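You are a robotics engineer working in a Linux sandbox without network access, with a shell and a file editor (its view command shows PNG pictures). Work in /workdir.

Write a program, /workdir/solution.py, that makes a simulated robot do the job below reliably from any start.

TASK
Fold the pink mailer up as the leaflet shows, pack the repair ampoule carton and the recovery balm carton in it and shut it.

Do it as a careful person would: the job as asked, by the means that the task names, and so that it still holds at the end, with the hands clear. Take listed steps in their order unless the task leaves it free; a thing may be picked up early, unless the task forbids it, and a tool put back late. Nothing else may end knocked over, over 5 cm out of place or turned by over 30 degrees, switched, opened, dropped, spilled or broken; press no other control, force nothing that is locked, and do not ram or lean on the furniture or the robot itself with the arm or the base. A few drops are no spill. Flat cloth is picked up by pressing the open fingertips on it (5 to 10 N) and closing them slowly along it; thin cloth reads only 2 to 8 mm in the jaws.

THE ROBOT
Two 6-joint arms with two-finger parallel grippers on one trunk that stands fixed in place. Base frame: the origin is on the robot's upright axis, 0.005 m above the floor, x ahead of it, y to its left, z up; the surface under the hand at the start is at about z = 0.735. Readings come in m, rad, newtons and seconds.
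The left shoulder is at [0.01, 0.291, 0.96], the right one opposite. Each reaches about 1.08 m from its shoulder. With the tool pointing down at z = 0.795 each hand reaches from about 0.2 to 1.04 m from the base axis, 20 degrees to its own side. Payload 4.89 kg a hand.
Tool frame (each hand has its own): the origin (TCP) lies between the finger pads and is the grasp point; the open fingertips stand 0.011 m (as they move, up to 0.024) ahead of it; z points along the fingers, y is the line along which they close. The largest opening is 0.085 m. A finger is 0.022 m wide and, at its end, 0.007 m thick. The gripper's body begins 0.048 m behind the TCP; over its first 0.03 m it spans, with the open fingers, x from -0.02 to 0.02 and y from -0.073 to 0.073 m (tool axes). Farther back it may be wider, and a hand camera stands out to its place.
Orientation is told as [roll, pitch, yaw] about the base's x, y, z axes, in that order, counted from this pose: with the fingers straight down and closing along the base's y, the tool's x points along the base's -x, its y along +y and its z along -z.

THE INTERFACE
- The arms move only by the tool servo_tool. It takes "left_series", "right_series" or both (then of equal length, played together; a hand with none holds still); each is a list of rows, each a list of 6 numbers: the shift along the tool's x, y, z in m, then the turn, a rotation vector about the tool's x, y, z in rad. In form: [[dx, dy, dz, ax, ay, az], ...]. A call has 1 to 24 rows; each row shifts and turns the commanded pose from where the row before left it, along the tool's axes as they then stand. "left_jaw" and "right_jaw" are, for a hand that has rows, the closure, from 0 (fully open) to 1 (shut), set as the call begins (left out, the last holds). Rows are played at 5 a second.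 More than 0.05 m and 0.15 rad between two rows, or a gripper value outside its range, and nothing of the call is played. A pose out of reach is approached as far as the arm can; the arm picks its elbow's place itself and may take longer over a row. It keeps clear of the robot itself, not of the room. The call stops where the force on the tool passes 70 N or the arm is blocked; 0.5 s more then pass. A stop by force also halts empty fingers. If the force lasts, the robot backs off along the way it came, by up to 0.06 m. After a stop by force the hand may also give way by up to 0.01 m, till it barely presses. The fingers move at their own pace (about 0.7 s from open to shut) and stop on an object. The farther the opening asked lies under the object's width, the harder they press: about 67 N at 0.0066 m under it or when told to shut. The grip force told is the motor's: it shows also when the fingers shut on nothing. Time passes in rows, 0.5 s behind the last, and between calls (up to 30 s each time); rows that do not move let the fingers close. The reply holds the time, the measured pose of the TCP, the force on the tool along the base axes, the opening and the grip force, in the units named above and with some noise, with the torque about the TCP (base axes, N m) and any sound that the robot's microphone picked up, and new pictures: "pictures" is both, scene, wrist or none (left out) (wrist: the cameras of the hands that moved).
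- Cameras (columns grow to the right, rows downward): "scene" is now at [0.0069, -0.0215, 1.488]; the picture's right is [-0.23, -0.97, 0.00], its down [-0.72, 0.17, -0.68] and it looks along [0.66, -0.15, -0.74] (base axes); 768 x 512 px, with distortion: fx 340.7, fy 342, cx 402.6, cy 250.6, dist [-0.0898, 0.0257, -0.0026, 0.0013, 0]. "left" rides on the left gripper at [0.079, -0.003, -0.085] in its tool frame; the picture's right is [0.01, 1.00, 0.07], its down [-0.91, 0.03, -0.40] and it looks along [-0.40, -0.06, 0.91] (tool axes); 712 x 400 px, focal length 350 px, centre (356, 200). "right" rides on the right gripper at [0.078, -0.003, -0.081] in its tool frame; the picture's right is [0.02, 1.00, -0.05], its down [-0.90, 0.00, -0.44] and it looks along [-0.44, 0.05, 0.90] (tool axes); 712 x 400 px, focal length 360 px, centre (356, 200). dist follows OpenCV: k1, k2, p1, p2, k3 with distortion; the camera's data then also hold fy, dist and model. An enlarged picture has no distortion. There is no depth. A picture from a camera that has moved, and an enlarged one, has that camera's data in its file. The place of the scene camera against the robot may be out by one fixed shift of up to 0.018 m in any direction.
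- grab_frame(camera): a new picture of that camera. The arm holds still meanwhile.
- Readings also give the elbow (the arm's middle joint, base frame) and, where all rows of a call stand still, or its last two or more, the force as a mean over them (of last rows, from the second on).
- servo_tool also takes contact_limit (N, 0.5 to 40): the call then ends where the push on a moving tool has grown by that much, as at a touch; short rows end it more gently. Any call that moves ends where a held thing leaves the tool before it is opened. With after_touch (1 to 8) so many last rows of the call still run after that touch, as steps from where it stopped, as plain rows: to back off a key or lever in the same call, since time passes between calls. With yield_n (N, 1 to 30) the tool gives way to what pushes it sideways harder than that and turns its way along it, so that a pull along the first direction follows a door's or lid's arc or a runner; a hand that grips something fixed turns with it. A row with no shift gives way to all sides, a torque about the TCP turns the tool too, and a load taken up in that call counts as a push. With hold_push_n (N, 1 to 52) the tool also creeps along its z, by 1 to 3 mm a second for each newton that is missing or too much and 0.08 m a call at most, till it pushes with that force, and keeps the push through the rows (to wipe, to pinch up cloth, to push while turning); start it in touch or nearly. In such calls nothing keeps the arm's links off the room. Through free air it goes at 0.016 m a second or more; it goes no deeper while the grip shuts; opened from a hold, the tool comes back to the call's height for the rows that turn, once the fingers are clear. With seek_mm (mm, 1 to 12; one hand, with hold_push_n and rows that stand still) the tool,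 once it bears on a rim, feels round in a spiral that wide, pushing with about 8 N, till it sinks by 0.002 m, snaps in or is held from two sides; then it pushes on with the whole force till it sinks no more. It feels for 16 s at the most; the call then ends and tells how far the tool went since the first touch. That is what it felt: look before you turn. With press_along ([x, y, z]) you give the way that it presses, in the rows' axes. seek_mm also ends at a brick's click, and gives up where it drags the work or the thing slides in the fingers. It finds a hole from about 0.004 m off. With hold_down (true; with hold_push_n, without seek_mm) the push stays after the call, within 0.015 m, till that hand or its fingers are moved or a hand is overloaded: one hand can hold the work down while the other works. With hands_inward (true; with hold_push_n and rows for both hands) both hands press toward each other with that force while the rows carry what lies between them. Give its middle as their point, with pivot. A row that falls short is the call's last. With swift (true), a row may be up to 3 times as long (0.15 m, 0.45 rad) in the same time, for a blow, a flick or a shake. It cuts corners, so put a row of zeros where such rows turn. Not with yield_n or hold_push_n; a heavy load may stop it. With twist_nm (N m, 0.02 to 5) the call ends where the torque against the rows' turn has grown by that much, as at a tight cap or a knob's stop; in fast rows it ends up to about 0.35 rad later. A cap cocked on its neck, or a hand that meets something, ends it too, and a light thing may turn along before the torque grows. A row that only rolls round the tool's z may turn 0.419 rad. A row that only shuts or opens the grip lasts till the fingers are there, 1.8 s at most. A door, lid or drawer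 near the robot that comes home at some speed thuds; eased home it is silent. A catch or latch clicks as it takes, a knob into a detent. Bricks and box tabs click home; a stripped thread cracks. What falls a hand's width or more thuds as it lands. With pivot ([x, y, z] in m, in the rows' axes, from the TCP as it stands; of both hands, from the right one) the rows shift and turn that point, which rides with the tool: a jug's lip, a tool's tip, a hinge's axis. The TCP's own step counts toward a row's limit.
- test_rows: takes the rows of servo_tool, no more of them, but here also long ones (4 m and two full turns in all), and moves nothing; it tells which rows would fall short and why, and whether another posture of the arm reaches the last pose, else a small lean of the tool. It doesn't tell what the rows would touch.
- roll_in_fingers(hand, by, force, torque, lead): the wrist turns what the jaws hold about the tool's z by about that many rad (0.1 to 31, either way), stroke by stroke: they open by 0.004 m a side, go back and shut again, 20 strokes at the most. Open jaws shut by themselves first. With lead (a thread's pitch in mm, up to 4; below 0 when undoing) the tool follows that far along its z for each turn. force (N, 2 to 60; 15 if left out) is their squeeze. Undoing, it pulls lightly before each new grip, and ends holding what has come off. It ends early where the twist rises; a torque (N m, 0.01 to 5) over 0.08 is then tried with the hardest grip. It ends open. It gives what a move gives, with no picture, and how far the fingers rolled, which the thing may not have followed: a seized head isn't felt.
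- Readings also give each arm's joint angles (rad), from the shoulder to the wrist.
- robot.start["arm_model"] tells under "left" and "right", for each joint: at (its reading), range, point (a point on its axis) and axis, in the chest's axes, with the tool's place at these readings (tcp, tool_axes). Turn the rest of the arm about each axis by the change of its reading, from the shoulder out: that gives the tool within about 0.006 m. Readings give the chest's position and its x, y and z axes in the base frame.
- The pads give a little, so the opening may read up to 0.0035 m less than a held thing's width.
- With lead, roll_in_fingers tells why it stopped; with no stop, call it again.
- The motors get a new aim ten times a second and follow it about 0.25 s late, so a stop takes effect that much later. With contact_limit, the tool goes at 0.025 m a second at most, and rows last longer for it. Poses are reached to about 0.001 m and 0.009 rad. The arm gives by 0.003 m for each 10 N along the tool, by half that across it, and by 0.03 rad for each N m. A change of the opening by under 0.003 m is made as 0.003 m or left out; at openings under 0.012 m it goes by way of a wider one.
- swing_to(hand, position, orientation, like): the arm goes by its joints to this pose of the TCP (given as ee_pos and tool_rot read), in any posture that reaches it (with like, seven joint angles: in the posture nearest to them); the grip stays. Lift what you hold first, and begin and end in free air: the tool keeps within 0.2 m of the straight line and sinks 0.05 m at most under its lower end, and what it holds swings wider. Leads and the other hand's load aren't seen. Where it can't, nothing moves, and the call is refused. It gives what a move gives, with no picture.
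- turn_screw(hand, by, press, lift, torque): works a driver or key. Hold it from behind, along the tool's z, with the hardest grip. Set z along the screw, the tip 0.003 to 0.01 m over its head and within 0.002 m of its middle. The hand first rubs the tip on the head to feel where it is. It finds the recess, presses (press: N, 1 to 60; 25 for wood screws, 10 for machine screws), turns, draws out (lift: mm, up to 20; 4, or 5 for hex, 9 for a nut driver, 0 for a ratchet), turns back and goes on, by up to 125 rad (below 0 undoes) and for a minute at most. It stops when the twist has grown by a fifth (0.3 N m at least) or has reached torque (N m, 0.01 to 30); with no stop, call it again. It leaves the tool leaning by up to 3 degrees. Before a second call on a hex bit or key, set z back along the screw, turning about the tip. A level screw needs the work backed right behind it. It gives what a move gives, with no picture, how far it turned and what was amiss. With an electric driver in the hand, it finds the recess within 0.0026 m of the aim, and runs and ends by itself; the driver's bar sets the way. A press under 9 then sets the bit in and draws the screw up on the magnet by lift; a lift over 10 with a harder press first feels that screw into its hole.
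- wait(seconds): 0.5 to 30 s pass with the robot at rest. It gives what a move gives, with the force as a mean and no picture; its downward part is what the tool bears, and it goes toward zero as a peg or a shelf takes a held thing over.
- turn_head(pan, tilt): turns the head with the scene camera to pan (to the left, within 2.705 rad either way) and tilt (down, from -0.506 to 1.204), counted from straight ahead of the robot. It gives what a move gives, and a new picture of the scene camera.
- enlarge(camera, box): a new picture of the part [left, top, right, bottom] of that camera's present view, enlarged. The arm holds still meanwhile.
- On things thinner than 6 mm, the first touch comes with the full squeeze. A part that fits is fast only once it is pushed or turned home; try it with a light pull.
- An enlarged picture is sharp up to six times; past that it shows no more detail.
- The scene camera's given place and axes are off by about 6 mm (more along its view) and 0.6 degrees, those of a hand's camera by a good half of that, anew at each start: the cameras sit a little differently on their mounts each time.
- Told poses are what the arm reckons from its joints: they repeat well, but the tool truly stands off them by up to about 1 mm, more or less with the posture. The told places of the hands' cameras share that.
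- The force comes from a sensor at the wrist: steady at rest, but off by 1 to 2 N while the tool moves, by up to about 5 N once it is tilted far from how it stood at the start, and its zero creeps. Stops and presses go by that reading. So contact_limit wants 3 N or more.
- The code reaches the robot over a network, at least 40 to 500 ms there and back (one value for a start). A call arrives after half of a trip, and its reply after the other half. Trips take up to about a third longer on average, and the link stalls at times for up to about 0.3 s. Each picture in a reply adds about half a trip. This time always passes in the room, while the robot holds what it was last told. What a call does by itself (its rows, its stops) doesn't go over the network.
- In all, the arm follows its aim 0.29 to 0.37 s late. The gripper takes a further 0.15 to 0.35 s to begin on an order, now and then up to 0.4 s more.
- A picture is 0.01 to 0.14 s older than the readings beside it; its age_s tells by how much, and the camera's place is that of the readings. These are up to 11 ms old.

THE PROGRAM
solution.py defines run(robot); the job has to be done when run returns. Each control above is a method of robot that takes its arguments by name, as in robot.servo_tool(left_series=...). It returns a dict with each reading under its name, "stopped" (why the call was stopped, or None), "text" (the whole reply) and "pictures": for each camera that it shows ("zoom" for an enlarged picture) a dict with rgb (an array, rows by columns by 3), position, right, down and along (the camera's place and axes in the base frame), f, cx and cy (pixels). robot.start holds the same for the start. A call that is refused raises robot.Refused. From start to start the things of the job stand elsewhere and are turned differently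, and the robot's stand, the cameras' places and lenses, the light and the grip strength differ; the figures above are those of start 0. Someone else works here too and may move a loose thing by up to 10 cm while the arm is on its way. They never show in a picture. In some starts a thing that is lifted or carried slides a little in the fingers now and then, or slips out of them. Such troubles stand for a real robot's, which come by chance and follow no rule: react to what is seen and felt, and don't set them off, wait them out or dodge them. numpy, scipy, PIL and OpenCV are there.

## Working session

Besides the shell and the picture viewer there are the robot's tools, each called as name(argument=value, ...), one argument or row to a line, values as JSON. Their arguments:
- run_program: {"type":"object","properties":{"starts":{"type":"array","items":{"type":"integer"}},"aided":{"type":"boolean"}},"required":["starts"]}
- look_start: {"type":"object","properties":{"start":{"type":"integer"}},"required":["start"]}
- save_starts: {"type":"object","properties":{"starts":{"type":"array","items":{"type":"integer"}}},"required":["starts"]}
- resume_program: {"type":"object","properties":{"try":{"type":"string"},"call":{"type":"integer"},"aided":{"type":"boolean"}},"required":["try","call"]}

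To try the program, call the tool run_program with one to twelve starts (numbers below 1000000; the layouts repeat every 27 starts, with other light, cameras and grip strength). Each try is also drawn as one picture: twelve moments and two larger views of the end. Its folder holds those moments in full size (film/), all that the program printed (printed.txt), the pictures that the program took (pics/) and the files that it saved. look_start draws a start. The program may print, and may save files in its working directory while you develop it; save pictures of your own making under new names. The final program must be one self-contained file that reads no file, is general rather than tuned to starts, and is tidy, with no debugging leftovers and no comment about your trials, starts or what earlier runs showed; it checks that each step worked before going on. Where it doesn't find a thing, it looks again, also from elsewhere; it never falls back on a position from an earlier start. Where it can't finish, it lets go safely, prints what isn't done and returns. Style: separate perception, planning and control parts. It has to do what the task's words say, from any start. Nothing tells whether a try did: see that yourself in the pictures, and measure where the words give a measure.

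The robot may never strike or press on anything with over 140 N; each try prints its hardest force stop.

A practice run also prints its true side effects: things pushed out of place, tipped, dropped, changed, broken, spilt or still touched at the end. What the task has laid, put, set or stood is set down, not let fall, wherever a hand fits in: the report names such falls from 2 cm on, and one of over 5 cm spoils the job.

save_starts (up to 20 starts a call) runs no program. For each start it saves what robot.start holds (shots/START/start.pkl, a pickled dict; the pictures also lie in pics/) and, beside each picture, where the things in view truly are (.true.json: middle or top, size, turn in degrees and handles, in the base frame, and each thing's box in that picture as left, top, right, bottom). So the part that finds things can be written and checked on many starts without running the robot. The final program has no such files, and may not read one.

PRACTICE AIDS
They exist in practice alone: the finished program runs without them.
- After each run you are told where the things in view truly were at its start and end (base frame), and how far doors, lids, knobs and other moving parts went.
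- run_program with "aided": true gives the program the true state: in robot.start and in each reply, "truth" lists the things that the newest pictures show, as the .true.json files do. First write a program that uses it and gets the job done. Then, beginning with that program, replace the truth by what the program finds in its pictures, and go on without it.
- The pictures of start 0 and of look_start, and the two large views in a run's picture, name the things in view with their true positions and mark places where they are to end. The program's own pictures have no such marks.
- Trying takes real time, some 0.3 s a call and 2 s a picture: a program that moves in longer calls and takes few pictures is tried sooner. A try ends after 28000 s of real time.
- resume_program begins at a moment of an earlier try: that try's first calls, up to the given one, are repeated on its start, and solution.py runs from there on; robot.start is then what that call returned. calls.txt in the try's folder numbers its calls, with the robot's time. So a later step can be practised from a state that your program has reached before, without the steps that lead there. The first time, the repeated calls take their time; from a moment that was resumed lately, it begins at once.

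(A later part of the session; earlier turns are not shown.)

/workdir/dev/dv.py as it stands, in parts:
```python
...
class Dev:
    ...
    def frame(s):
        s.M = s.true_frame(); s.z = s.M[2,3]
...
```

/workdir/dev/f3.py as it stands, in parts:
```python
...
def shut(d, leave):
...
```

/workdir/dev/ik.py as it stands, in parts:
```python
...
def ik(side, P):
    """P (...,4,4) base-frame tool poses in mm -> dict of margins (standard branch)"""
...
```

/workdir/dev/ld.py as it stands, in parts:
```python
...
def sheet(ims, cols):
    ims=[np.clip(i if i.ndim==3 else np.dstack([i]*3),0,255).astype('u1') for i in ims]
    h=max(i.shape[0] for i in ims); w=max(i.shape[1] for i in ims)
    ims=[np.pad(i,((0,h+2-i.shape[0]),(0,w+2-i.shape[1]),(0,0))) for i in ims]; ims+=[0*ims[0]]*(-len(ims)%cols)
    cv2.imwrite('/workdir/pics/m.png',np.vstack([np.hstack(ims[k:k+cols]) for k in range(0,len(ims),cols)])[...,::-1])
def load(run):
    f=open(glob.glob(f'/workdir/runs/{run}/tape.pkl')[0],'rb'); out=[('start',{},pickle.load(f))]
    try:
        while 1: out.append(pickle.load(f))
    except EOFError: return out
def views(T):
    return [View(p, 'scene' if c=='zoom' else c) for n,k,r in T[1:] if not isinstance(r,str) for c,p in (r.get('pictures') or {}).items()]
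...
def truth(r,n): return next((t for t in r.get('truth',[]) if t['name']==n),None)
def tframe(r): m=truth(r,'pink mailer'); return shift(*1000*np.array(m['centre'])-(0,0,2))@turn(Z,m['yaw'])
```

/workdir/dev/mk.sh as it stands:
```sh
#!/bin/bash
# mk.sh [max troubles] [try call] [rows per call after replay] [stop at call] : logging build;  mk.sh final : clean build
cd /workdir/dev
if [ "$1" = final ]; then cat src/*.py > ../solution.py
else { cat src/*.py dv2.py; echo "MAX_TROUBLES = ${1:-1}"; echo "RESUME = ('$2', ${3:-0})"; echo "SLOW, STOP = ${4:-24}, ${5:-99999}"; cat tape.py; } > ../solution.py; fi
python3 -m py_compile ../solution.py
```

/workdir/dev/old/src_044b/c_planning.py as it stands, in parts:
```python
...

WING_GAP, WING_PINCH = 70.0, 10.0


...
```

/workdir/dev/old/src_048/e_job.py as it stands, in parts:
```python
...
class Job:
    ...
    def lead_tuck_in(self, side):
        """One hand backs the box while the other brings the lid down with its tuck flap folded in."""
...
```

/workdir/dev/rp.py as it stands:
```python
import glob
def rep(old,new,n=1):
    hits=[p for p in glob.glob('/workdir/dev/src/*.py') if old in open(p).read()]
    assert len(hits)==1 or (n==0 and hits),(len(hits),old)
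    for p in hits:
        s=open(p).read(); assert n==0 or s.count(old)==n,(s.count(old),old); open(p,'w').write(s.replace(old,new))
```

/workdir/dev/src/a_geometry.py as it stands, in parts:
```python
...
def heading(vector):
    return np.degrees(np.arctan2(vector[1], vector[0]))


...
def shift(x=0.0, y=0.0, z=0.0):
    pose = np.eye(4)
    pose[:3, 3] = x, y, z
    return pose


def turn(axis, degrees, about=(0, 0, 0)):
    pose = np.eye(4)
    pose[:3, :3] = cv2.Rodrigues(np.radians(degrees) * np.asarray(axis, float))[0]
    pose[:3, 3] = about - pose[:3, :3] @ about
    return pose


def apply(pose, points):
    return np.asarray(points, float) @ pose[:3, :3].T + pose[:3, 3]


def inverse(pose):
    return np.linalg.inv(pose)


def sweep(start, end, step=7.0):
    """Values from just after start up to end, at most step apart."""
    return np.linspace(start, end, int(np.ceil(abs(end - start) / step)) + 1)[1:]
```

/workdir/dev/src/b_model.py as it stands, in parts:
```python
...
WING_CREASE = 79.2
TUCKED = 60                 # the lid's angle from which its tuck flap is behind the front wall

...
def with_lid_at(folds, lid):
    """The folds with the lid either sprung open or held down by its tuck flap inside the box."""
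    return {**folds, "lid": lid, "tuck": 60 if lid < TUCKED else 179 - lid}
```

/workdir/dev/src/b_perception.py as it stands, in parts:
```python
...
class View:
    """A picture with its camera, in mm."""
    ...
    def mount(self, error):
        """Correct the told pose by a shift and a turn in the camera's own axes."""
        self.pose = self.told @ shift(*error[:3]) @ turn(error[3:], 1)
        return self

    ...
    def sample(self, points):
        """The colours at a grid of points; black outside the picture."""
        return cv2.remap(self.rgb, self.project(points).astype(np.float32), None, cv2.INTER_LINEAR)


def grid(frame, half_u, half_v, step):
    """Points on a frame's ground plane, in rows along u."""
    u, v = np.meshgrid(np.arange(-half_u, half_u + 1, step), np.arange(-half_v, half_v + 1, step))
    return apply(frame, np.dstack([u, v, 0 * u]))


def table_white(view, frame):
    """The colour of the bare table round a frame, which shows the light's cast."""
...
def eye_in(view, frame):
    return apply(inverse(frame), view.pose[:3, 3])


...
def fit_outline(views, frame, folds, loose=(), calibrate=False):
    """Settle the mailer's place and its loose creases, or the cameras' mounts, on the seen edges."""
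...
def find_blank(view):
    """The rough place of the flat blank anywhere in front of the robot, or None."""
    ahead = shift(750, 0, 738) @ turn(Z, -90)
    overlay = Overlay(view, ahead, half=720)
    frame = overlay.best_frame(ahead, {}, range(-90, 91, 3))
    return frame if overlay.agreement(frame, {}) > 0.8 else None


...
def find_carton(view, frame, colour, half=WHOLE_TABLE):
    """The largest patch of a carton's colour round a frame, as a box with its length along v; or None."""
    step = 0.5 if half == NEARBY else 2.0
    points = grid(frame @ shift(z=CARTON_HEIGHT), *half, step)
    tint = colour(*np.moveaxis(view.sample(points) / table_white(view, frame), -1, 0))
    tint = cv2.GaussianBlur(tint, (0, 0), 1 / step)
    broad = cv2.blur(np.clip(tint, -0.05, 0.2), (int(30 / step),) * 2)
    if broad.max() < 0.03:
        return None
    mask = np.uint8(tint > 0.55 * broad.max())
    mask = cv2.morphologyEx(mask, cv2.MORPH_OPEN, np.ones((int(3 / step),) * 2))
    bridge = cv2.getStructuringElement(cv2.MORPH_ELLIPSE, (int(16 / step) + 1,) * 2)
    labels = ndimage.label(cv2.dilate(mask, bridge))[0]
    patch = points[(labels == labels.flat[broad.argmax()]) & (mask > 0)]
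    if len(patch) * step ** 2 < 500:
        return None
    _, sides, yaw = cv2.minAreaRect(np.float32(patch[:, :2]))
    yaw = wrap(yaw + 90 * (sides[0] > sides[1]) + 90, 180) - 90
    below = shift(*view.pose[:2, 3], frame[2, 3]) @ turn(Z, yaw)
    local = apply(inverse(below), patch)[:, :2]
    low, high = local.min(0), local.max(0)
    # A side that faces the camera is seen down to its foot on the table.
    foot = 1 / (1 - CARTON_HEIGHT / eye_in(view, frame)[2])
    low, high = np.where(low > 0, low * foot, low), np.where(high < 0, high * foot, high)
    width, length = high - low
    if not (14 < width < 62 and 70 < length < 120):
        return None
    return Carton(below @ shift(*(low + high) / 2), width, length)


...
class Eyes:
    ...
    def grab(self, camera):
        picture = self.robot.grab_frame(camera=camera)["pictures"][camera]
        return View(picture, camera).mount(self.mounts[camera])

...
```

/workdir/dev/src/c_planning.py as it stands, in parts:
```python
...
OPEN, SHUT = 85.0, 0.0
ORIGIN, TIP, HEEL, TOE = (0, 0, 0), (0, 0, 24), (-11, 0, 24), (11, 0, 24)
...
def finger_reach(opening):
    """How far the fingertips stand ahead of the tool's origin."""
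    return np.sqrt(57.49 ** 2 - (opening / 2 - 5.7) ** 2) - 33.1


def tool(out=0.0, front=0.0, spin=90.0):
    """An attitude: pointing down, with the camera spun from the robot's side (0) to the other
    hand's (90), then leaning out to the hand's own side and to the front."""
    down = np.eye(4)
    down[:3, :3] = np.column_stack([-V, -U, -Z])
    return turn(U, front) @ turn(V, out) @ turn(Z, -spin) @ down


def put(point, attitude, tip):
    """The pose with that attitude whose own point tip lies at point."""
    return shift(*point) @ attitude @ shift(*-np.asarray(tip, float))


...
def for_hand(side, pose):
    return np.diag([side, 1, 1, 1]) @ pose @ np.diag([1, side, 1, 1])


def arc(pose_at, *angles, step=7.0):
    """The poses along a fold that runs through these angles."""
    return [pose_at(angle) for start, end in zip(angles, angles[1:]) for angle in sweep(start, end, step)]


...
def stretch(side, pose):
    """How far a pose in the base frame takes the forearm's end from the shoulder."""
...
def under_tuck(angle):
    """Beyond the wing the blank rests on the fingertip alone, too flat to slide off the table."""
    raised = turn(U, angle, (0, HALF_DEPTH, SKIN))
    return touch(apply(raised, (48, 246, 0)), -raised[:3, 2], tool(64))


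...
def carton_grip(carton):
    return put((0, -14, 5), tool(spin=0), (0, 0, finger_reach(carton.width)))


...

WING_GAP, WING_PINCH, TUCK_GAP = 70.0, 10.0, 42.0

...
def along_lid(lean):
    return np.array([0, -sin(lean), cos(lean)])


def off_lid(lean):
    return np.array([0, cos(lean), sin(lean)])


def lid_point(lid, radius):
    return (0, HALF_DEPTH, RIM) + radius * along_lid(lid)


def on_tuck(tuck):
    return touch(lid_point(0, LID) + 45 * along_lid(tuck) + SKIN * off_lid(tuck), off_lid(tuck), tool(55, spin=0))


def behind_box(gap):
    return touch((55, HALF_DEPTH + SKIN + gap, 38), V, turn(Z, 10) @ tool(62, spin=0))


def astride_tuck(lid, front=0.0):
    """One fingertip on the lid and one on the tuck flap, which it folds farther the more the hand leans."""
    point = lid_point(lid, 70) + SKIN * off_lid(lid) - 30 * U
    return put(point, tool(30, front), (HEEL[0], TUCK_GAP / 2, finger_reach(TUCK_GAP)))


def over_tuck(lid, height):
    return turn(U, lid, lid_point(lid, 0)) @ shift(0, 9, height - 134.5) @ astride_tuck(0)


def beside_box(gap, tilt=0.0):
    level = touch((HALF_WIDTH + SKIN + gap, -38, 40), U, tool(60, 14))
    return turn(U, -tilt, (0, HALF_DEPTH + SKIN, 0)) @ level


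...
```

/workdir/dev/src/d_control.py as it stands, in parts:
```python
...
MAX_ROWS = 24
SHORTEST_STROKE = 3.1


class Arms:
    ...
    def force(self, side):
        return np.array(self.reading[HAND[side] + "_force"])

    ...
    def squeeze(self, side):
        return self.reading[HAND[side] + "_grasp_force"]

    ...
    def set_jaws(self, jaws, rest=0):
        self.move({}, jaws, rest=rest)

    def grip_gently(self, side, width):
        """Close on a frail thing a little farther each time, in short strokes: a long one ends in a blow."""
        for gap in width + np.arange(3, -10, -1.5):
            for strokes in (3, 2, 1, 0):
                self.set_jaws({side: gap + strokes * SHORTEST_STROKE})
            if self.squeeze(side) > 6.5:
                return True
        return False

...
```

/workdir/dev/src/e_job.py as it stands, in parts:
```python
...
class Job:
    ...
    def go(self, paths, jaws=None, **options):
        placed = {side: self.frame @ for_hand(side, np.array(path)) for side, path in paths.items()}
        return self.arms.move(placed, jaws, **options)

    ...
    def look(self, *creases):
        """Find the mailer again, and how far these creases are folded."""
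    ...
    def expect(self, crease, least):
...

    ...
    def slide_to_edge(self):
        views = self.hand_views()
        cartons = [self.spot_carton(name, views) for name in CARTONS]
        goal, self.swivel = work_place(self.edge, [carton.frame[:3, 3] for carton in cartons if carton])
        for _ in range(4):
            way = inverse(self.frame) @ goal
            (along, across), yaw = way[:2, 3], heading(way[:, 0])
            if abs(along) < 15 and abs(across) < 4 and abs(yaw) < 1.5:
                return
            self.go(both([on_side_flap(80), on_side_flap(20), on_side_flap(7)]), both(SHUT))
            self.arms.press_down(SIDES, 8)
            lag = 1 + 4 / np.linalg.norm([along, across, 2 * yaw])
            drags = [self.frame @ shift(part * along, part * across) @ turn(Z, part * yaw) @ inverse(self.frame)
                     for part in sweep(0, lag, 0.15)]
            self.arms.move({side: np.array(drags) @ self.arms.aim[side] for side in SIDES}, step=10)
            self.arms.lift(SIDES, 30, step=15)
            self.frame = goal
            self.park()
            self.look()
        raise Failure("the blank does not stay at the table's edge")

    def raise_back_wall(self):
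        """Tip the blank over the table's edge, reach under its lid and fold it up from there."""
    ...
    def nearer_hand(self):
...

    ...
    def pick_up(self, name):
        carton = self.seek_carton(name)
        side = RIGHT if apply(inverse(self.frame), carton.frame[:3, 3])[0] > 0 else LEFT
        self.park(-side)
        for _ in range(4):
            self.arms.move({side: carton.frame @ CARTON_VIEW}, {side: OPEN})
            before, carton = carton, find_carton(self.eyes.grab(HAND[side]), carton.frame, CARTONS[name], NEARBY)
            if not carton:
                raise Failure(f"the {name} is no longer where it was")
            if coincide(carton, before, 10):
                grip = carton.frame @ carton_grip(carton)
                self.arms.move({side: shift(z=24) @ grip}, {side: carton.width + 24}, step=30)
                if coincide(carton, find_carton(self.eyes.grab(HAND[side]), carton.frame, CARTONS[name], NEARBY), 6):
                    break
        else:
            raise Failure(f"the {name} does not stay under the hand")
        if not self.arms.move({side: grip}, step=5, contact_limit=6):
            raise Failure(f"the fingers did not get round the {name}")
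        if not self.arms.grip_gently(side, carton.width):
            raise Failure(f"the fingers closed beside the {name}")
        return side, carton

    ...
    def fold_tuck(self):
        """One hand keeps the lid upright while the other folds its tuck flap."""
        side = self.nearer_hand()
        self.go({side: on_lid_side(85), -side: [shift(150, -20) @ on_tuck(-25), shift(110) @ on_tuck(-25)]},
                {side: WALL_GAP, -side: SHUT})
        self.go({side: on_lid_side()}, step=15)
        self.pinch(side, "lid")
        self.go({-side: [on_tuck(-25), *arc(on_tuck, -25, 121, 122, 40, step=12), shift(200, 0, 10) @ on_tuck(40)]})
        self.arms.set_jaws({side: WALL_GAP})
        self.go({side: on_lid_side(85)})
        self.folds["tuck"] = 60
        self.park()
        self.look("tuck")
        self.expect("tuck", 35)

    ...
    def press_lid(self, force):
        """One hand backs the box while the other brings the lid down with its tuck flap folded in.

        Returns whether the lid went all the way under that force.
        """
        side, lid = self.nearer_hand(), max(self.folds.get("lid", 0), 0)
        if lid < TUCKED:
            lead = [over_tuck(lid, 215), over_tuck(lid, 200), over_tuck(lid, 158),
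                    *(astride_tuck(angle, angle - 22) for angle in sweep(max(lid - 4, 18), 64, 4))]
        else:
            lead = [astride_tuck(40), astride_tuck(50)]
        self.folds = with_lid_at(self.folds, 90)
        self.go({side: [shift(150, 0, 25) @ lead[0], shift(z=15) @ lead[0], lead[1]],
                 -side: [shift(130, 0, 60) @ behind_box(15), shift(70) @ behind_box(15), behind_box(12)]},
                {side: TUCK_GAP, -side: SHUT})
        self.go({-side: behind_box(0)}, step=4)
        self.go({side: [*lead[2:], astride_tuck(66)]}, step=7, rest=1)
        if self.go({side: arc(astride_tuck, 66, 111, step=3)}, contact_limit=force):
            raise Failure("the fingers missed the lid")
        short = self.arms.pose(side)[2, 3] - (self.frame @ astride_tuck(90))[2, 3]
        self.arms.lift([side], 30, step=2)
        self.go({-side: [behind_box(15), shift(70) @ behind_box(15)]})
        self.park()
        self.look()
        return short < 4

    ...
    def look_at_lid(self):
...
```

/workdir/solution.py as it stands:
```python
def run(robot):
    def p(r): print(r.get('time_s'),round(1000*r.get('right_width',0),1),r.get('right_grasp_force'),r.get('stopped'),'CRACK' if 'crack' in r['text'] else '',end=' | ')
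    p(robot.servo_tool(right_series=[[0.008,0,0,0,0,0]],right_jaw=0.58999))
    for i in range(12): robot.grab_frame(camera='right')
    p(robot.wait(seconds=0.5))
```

resume_program(
  try="050_start2",
  call=261,
)

```text
start 2: the program ran to its end; ended at 517 s after 14 calls; force stops 0; side effects: care balm broken; the hand isn't clear of care balm; picture: runs/056_start2/film.png
truly, at the start (base frame, m): pink mailer middle [0.715, -0.109, 0.75], turned -99.0 degrees; repair ampoule carton middle [0.79, 0.272, 0.758], turned -100.0 degrees; pink mailer inside top [0.719, -0.11, 0.752], turned -99.0 degrees; recovery balm carton middle [0.767, -0.42, 0.758], turned -106.0 degrees; pink mailer right inner wall middle [0.685, -0.298, 0.75], turned to 0.0 degrees (shut 90.0, open 0.0); pink mailer right wall top middle [0.69, -0.264, 0.75], turned to 0.0 degrees (shut 90.0, open 0.0); pink mailer right front ear middle [0.614, -0.206, 0.75], turned to -0.0 degrees (shut 90.0, open 0.0); pink mailer left front ear middle [0.649, 0.014, 0.75], turned to -0.0 degrees (shut 90.0, open 0.0); pink mailer left inner wall middle [0.745, 0.08, 0.75], turned to 0.0 degrees (shut 90.0, open 0.0); pink mailer right outer wall middle [0.696, -0.23, 0.75], turned to -0.0 degrees (shut 90.0, open 0.0); pink mailer left wall top middle [0.739, 0.047, 0.75], turned to 0.0 degrees (shut 90.0, open 0.0); pink mailer left outer wall middle [0.734, 0.012, 0.75], turned to -0.0 degrees (shut 90.0, open 0.0); pink mailer front wall middle [0.631, -0.096, 0.75], turned to 0.0 degrees (shut 90.0, open 0.0); pink mailer right back ear middle [0.781, -0.232, 0.75], turned to 0.0 degrees (shut 90.0, open 0.0); pink mailer left back ear middle [0.815, -0.012, 0.75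], turned to 0.0 degrees (shut 90.0, open 0.0); blue plug middle [0.796, -0.555, 0.756], turned -77.0 degrees
truly, at the end (base frame, m): pink mailer middle [0.652, 0.002, 0.75], turned -95.0 degrees; repair ampoule carton middle [0.664, 0.035, 0.761], turned -95.0 degrees; pink mailer inside top [0.656, 0.002, 0.752], turned -95.0 degrees; recovery balm carton middle [0.728, -0.375, 0.758], turned -106.0 degrees; blue plug middle [0.796, -0.555, 0.756], turned -77.0 degrees; yellow plug middle [0.822, -0.541, 0.756], turned 82.0 degrees; blue plug middle [0.793, -0.58, 0.756], turned 82.0 degrees; pink mailer left lid wing middle [0.717, 0.1, 0.866], turned to 0.0 degrees (shut 90.0, open 0.0); yellow plug middle [0.817, -0.599, 0.756], turned -75.0 degrees; pink mailer left wall top middle [0.659, 0.09, 0.813], turned to 93.4 degrees (shut 90.0, open 0.0); pink mailer right lid wing middle [0.7, -0.105, 0.866], turned to -1.4 degrees (shut 90.0, open 0.0); pink mailer left outer wall middle [0.66, 0.093, 0.782], turned to 89.6 degrees (shut 90.0, open 0.0); red plug middle [0.84, -0.617, 0.756], turned -89.0 degrees; pink mailer right back ear middle [0.675, -0.088, 0.781], turned to 89.5 degrees (shut 90.0, open 0.0); pink mailer left inner wall middle [0.659, 0.086, 0.782], turned to 85.9 degrees (shut 90.0, open 0.0); pink mailer right outer wall middle [0.644, -0.088, 0.782], turned to 89.6 degrees (shut 90.0, open 0.0)
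truly, parts that move: pink mailer right inner wall turns from 90 (shut) to 0 (open) degrees: 0 at the start, 0 to 0 on the way, 0 at the end; pink mailer right wall top turns from 90 (shut) to 0 (open) degrees: 0 at the start, 0 to 0 on the way, 0 at the end; pink mailer right front ear turns from 90 (shut) to 0 (open) degrees: -0 at the start, -0 to -0 on the way, -0 at the end; pink mailer left front ear turns from 90 (shut) to 0 (open) degrees: -0 at the start, -0 to -0 on the way, -0 at the end; pink mailer left inner wall turns from 90 (shut) to 0 (open) degrees: 0 at the start, 0 to 85.9 on the way, 85.9 at the end; pink mailer right outer wall turns from 90 (shut) to 0 (open) degrees: -0 at the start, -0 to 89.6 on the way, 89.6 at the end; pink mailer left wall top turns from 90 (shut) to 0 (open) degrees: 0 at the start, 0 to 93.4 on the way, 93.4 at the end; pink mailer left outer wall turns from 90 (shut) to 0 (open) degrees: -0 at the start, -0 to 89.6 on the way, 89.6 at the end
513.7 43.2 0.0 None CRACK | 516.5 35.1 0.0 None  |
```

```bash
cd /workdir/dev; cat > t.py <<'EOF'
from ld import *
fs=sorted(glob.glob('/workdir/runs/056_start2/pics/*right.png'))
sheet([cv2.imread(f)[190:360,250:460,::-1] for f in fs[:12]],6)
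EOF
python3 t.py
```

```text
(no output)
```

View /workdir/pics/m.png

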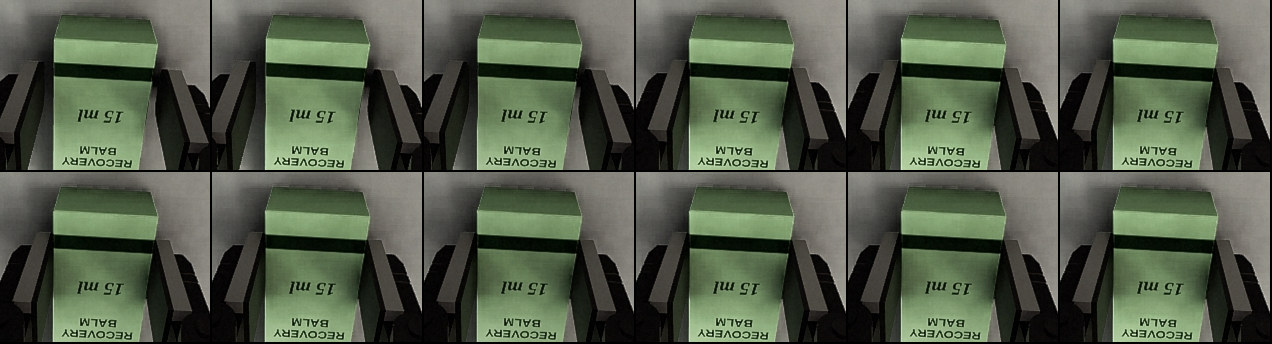

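```bash
cd /workdir/dev
cat > t.py <<'EOF'
from rp import rep
rep('''def coincide(carton, other, tolerance):
    """Whether another sighting has the carton's ends in the same places."""
    ends = np.outer((-0.5, 0.5), carton.length * V)
    return other is not None and np.abs(apply(carton.frame, ends) - apply(other.frame, ends)).max() < tolerance
''','''def measure_across(view, carton):
    """The carton with its sides put where the colour changes most sharply, as seen from right above."""
    step, half = 0.2, carton.width / 2 + 6
    points = grid(carton.frame @ shift(z=CARTON_HEIGHT), half, 0.35 * carton.length, step)
    change = np.linalg.norm(ndimage.gaussian_filter1d(view.sample(points).mean(0), 2, axis=0, order=1), axis=1)
    across = step * np.arange(len(change)) - half
    left, right = (across[np.argmax(change * (abs(across - side * carton.width / 2) < 3))] for side in SIDES)
    return Carton(carton.frame @ shift((left + right) / 2), right - left, carton.length)


def coincide(carton, other, tolerance):
    """Whether another sighting agrees on the carton's near half; glare may hide the far end."""
    if other is None:
        return False
    first, second = (apply(sight.frame @ shift(y=-sight.length / 2), [ORIGIN, 50 * V]) for sight in (carton, other))
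    return np.abs(first - second).max() < tolerance
''')
EOF
python3 t.py; cat > cw.py <<'EOF'
import sys
from ld import *
for run in sys.argv[1:]:
    T=load(run); vs=views(T[:14]); F=find_blank(vs[0]); F[2,3]=tframe(T[2][2])[2,3]-0.3
    fit=fit_outline(vs[1:6],F,{},calibrate=True); m=fit.mounts; z=fit.frame[2,3]; seen={}; n0=0
    for i,(n,k,r) in enumerate(T):
        if isinstance(r,str): continue
        for nm in CARTONS:
            if truth(r,nm): seen[nm]=truth(r,nm)
        if n=='grab_frame' and i>100:
            v=View(r['pictures'][k['camera']],k['camera']).mount(m[k['camera']])
            for nm,t in seen.items():
                C=shift(*1000*np.array(t['centre'][:2]),z)@turn(Z,t['yaw']); e=eye_in(v,C)
                if np.hypot(*e[:2])<110 and e[2]<240 and n0<6:
                    n0+=1; c=find_carton(v,C,CARTONS[nm],NEARBY)
                    if c: d=measure_across(v,c); E=inverse(C)@d.frame
                    print(run[:3]+run[9:],nm[:3],'h%.0f'%e[2],[int(1000*x) for x in t['size']],None if not c else 'w %.1f -> %.1f L %.0f off %.0f %.0f y%.0f'%(c.width,d.width,c.length,*E[:2,3],heading(E[:,0])))
EOF
python3 cw.py 050_start1 050_start2 050_start11 050_start4 044_start3
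```

```text
0501 rep h223 [49, 96, 19] w 48.6 -> 49.2 L 96 off -0 0 y-1
0501 rep h223 [49, 96, 19] w 48.5 -> 49.0 L 96 off -0 0 y-1
0501 rep h139 [49, 96, 19] w 48.7 -> 49.0 L 92 off 0 1 y-1
0501 rec h214 [42, 101, 19] w 42.0 -> 42.6 L 100 off -1 -1 y0
0501 rec h135 [42, 101, 19] w 42.0 -> 42.4 L 99 off 0 -1 y-0
0501 rec h218 [42, 101, 19] w 42.7 -> 42.6 L 100 off 0 -0 y-1
0502 rep h218 [43, 84, 18] w 41.5 -> 45.8 L 82 off 1 1 y0
0502 rep h135 [43, 84, 18] w 40.5 -> 42.0 L 73 off 0 4 y0
0502 rec h213 [38, 90, 19] w 37.5 -> 37.8 L 89 off -0 1 y-0
0502 rec h131 [38, 90, 19] w 37.0 -> 37.8 L 86 off 0 2 y-0
0502 rec h214 [38, 90, 19] w 36.4 -> 36.2 L 89 off -0 1 y-0
0502 rec h132 [38, 90, 19] w 35.8 -> 36.2 L 86 off -0 2 y-0
05011 rep h218 [44, 87, 19] w 42.9 -> 43.4 L 85 off -1 1 y-1
05011 rep h136 [44, 87, 19] w 42.5 -> 43.2 L 78 off -1 4 y-0
05011 rec h215 [38, 91, 18] w 38.0 -> 38.0 L 90 off 1 1 y-0
05011 rec h132 [38, 91, 18] w 37.0 -> 37.6 L 87 off 1 1 y-0
0504 rep h221 [45, 89, 19] w 44.0 -> 45.0 L 86 off 0 1 y0
0504 rep h139 [45, 89, 19] w 43.5 -> 45.0 L 81 off 0 4 y-0
0504 rec h215 [42, 99, 18] w 41.0 -> 41.6 L 98 off 0 0 y-1
0504 rec h133 [42, 99, 18] None
0504 rec h216 [42, 99, 18] w 41.0 -> 41.6 L 98 off 0 0 y-1
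0504 rec h133 [42, 99, 18] None
0443 rep h212 [43, 84, 20] w 41.3 -> 41.8 L 82 off -0 2 y-1
0443 rep h212 [43, 84, 20] w 41.4 -> 43.0 L 82 off -1 2 y-1
0443 rec h217 [42, 99, 19] w 41.7 -> 41.6 L 98 off -1 1 y-1
```

```bash
cd /workdir/dev; cat > t.py <<'EOF'
from rp import rep
rep('''def measure_across(view, carton):
    """The carton with its sides put where the colour changes most sharply, as seen from right above."""''','''def measure_across(view, carton, colour):
    """The carton with its sides put where its colour ends most sharply, as seen from right above."""''')
rep('''    change = np.linalg.norm(ndimage.gaussian_filter1d(view.sample(points).mean(0), 2, axis=0, order=1), axis=1)
    across = step * np.arange(len(change)) - half
    left, right = (across[np.argmax(change * (abs(across - side * carton.width / 2) < 3))] for side in SIDES)
''','''    rise = ndimage.gaussian_filter1d(tint_at(view, carton.frame, points, colour).mean(0), 4, order=1)
    left, right = step * rise.argmax() - half, step * rise.argmin() - half
''')
rep('''    tint = colour(*np.moveaxis(view.sample(points) / table_white(view, frame), -1, 0))
    tint = cv2.GaussianBlur(tint, (0, 0), 1 / step)''','''    tint = cv2.GaussianBlur(tint_at(view, frame, points, colour), (0, 0), 1 / step)''')
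rep('''    tint = colour(*np.moveaxis(view.sample(points) / table_white(view, frame), -1, 0))
    return (cv2.blur(tint, (3, 3)) > 0.03).sum() > 100''','''    return (cv2.blur(tint_at(view, frame, points, colour), (3, 3)) > 0.03).sum() > 100''')
rep('''def find_carton(''','''def tint_at(view, frame, points, colour):
    return colour(*np.moveaxis(view.sample(points) / table_white(view, frame), -1, 0))


def find_carton(''')
EOF
python3 t.py; sed -i 's/measure_across(v,c)/measure_across(v,c,CARTONS[nm])/' cw.py; python3 cw.py 050_start1 050_start2 050_start11 050_start4 044_start3 | grep h2 | cut -c1-52
```

```text
0501 rep h223 [49, 96, 19] w 48.6 -> 49.2 L 96 off -
0501 rep h223 [49, 96, 19] w 48.5 -> 48.8 L 96 off -
0501 rec h214 [42, 101, 19] w 42.0 -> 42.8 L 100 off
0501 rec h218 [42, 101, 19] w 42.7 -> 43.0 L 100 off
0502 rep h218 [43, 84, 18] w 41.5 -> 42.2 L 82 off 0
0502 rec h213 [38, 90, 19] w 37.5 -> 38.0 L 89 off -
0502 rec h214 [38, 90, 19] w 36.4 -> 36.6 L 89 off -
05011 rep h218 [44, 87, 19] w 42.9 -> 44.0 L 85 off 
05011 rec h215 [38, 91, 18] w 38.0 -> 38.6 L 90 off 
0504 rep h221 [45, 89, 19] w 44.0 -> 45.0 L 86 off 0
0504 rec h215 [42, 99, 18] w 41.0 -> 41.8 L 98 off 0
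0504 rec h216 [42, 99, 18] w 41.0 -> 41.8 L 98 off 0
0443 rep h212 [43, 84, 20] w 41.3 -> 42.4 L 82 off -
0443 rep h212 [43, 84, 20] w 41.4 -> 42.0 L 82 off -
0443 rec h217 [42, 99, 19] w 41.7 -> 42.0 L 98 off -
```

```bash
cd /workdir/dev; cat > t.py <<'EOF'
from rp import rep
rep('''        """Close on a frail thing a little farther each time, in short strokes: a long one ends in a blow."""
        for gap in width + np.arange(3, -10, -1.5):
            for strokes in (3, 2, 1, 0):
                self.set_jaws({side: gap + strokes * SHORTEST_STROKE})
            if self.squeeze(side) > 6.5:''','''        """Close on a frail thing of known width, and farther only while the squeeze is too light."""
        for more in (5.5, 2.0, -2.9, -6.1, -9.3):
            self.set_jaws({side: width + more}, rest=2)
            if self.squeeze(side) > 6:''')
rep("SHORTEST_STROKE = 3.1\n","")
rep('''            before, carton = carton, find_carton(self.eyes.grab(HAND[side]), carton.frame, CARTONS[name], NEARBY)
''','''            view = self.eyes.grab(HAND[side])
            before, carton = carton, find_carton(view, carton.frame, CARTONS[name], NEARBY)
''')
rep('''                grip = carton.frame @ carton_grip(carton)
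''','''                carton = measure_across(view, carton, CARTONS[name])
                grip = carton.frame @ carton_grip(carton)
''')
rep("70 < length < 120","55 < length < 120")
rep("WING_GAP, WING_PINCH, TUCK_GAP = 70.0, 10.0, 42.0","WING_GAP, WING_PINCH = 70.0, 10.0\nTUCK_GAP, TUCK_PINCH = 42.0, 34.0")
s=open('src/c_planning.py').read()
a=s.index("def astride_tuck"); b=s.index("def beside_box")
s=s[:a]+'''def astride_tuck(lid, front=0.0):
    """One fingertip on the lid. Leaning with the lid, the other folds the tuck flap just enough to pass
    the front wall: it has to stay springy, as that is what keeps the lid shut."""
    point = lid_point(lid, 92.5) + SKIN * off_lid(lid) - 30 * U
    return put(point, tool(30, front), (HEEL[0], TUCK_PINCH / 2, finger_reach(TUCK_PINCH)))


def over_tuck(lid, height):
    return shift(*height * along_lid(lid) + 2 * off_lid(lid)) @ astride_tuck(lid, lid)


'''+s[b:]
open('src/c_planning.py','w').write(s)
s=open('src/e_job.py').read()
a=s.index("        side, lid = self.nearer_hand(), max("); b=s.index("        if self.go({side: arc(astride_tuck")
s=s[:a]+'''        side, lid = self.nearer_hand(), self.folds["lid"]
        above = over_tuck(lid, 60) if lid < TUCKED else astride_tuck(50)
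        self.folds = with_lid_at(self.folds, 90)
        self.go({side: [shift(150, 0, 30) @ above, shift(z=20) @ above, above],
                 -side: [shift(130, 0, 60) @ behind_box(15), shift(70) @ behind_box(15), behind_box(12)]},
                {side: TUCK_GAP, -side: SHUT})
        self.go({-side: behind_box(0)}, step=4)
        if lid < TUCKED:
            self.go({side: over_tuck(lid, 0)}, step=7)
            self.go({side: astride_tuck(lid, lid)}, {side: TUCK_PINCH})
            self.go({side: [astride_tuck(angle, angle) for angle in sweep(lid, 66, 3)]})
        self.go({side: [astride_tuck(66, front) for front in sweep(66 * (lid < TUCKED) + 1, 0)]},
                {side: TUCK_PINCH}, step=7, rest=1)
'''+s[b:]
open('src/e_job.py','w').write(s)
rep('''            self.look()
        else:
            self.look_at_lid()
''','''            self.look()
        self.look_at_lid()
''')
rep("arc(on_tuck, -25, 121, 122, 40, step=12), shift(200, 0, 10) @ on_tuck(40)]","arc(on_tuck, -25, 105, 106, 35, step=12), shift(200, 0, 10) @ on_tuck(35)]")
rep('''self.folds["tuck"] = 60''','''self.folds["tuck"] = TUCK_REST''')
rep('''"tuck": 60 if lid''','''"tuck": TUCK_REST if lid''')
rep('''TUCKED = 60 ''','''TUCK_REST = 54              # what the tuck flap keeps of its fold
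TUCKED = 60 ''')
rep('self.expect("tuck", 35)','self.expect("tuck", 30)')
EOF
python3 t.py; ./mk.sh 1; cat ik.py; sed -n '/def press_lid/,/return short/p' src/e_job.py
```

```text
from ld import *
def ik(side, P):
    """P (...,4,4) base-frame tool poses in mm -> dict of margins (standard branch)"""
    P=for_hand(side*-1*-1, P) if False else P
    M=np.diag([1,side,1,1.]); P=M@P@M   # mirror left onto right
    z=P[...,:3,2]; W=P[...,:3,3]-242*z-(60,-420,960)
    rho=np.hypot(W[...,0],W[...,1]); q0=np.arctan2(W[...,1],W[...,0])-np.arcsin(134/rho)
    f=np.stack([np.cos(q0),np.sin(q0),0*q0],-1); n=np.stack([-np.sin(q0),np.cos(q0),0*q0],-1)
    q5=np.arccos((z*n).sum(-1)); th=np.arctan2(-(z*f).sum(-1),-z[...,2])
    r=(W*f).sum(-1)-100*np.cos(th); h=W[...,2]+100*np.sin(th); d=np.hypot(r,h)
    dc=np.minimum(d,816.9); q3=np.pi-np.arccos((425**2+392**2-dc**2)/(2*425*392))
    q1=np.arctan2(r,h)-np.arccos((425**2+dc**2-392**2)/(2*425*dc)); q4=q1+q3-th
    a5=f*np.cos(th)[...,None]-Z*np.sin(th)[...,None]; x=P[...,:3,0]
    q6=np.arctan2((np.cross(-a5,x)*z).sum(-1),-(a5*x).sum(-1))
    o=np.array([60,-420,960.]); m=np.array([1,side,1])
    wr1=(o+f*r[...,None]+7*n+Z*h[...,None])*m; elb=(o+f*(425*np.sin(q1))[...,None]+7*n+Z*(425*np.cos(q1))[...,None])*m
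    return dict(q=np.stack([q0,q1,0*q0,q3,q4,q5,q6],-1),d=d,wr1=wr1,wr2=wr1+127*n*m,W=(W+o)*m,elb=elb)
def rpose(r,h):
    p=shift(*1000*np.array(r[h+'_ee_pos'])); p[:3,:3]=Rotation.from_euler('xyz',r[h+'_tool_rot']).as_matrix()@TOOL_AT_ZERO; return p
    def press_lid(self, force):
        """One hand backs the box while the other brings the lid down with its tuck flap folded in.

        Returns whether the lid went all the way under that force.
        """
        side, lid = self.nearer_hand(), self.folds["lid"]
        above = over_tuck(lid, 60) if lid < TUCKED else astride_tuck(50)
        self.folds = with_lid_at(self.folds, 90)
        self.go({side: [shift(150, 0, 30) @ above, shift(z=20) @ above, above],
                 -side: [shift(130, 0, 60) @ behind_box(15), shift(70) @ behind_box(15), behind_box(12)]},
                {side: TUCK_GAP, -side: SHUT})
        self.go({-side: behind_box(0)}, step=4)
        if lid < TUCKED:
            self.go({side: over_tuck(lid, 0)}, step=7)
            self.go({side: astride_tuck(lid, lid)}, {side: TUCK_PINCH})
            self.go({side: [astride_tuck(angle, angle) for angle in sweep(lid, 66, 3)]})
        self.go({side: [astride_tuck(66, front) for front in sweep(66 * (lid < TUCKED) + 1, 0)]},
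                {side: TUCK_PINCH}, step=7, rest=1)
        if self.go({side: arc(astride_tuck, 66, 111, step=3)}, contact_limit=force):
            raise Failure("the fingers missed the lid")
        short = self.arms.pose(side)[2, 3] - (self.frame @ astride_tuck(90))[2, 3]
        self.arms.lift([side], 30, step=2)
        self.go({-side: [behind_box(15), shift(70) @ behind_box(15)]})
        self.park()
        self.look()
        return short < 4
```

```bash
cd /workdir/dev; cat > t.py <<'EOF'
from rp import rep
rep('''        if lid < TUCKED:
            self.go({side: over_tuck(lid, 0)}, step=7)
            self.go({side: astride_tuck(lid, lid)}, {side: TUCK_PINCH})
            self.go({side: [astride_tuck(angle, angle) for angle in sweep(lid, 66, 3)]})
        self.go({side: [astride_tuck(66, front) for front in sweep(66 * (lid < TUCKED) + 1, 0)]},
                {side: TUCK_PINCH}, step=7, rest=1)
''','''        if lid < TUCKED:
            self.lead_tuck_in(side, lid)
        self.go({side: astride_tuck(66)}, {side: TUCK_PINCH}, step=7, rest=1)
''')
rep('''    def press_lid(self, force):
        """One hand backs the box while the other brings the lid down with its tuck flap folded in.

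        Returns whether the lid went all the way under that force.
        """
''','''    def lead_tuck_in(self, side, lid):
        """Take the lid and its tuck flap between the fingers and turn them down as one."""
        self.go({side: over_tuck(lid, 0)}, step=7)
        self.go({side: astride_tuck(lid, lid)}, {side: TUCK_PINCH})
        self.go({side: [astride_tuck(angle, angle) for angle in sweep(lid, 66, 3)]})
        self.go({side: arc(partial(astride_tuck, 66), 66, 0, step=5)})

    def press_lid(self, force):
        """Whether the lid goes all the way down under that force, with the other hand backing the box."""
''')
EOF
python3 t.py; ./mk.sh 1; cat > t.py <<'EOF'
from ik import *
for x,y,yaw in ((715,63,-81),(640,103,-90),(655,0,-95),(600,-50,-90),(760,0,-90),(580,120,-80)):
    F=shift(x,y,745)@turn(Z,yaw)
    side=min(SIDES,key=lambda s:stretch(s,F@for_hand(s,under_tuck(7))))
    P=np.array([F@for_hand(side,p) for p in [over_tuck(0,80)]+[astride_tuck(a,a) for a in range(0,67,3)]])
    r=ik(side,P); q=np.degrees(np.unwrap(r['q'],axis=0))
    print(x,y,side,'d',r['d'].max().round(),'q5',q[:,5].min().round(),q[:,5].max().round(),'q4',q[[0,-1],4].round(),'q6',q[[0,-1],6].round(),'dq',np.abs(np.diff(q[1:],axis=0)).max().round(),'wr2',np.hypot(*r['wr2'][-1,:2]).round(),'z',r['wr1'][:,2].min().round(),r['W'][:,2].min().round())
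EOF
python3 t.py
```

```text
715 63 -1 d 662.0 q5 62.0 89.0 q4 [117. 234.] q6 [112. 102.] dq 5.0 wr2 439.0 z 835.0 929.0
640 103 -1 d 600.0 q5 60.0 73.0 q4 [115. 247.] q6 [99. 96.] dq 6.0 wr2 408.0 z 836.0 929.0
655 0 1 d 640.0 q5 62.0 93.0 q4 [120. 236.] q6 [114. 104.] dq 5.0 wr2 376.0 z 835.0 929.0
600 -50 1 d 583.0 q5 61.0 82.0 q4 [120. 248.] q6 [105. 100.] dq 6.0 wr2 353.0 z 835.0 929.0
760 0 1 d 740.0 q5 61.0 80.0 q4 [105. 227.] q6 [106.  99.] dq 6.0 wr2 487.0 z 835.0 929.0
580 120 -1 d 524.0 q5 61.0 90.0 q4 [125. 254.] q6 [109. 103.] dq 6.0 wr2 337.0 z 835.0 929.0
```

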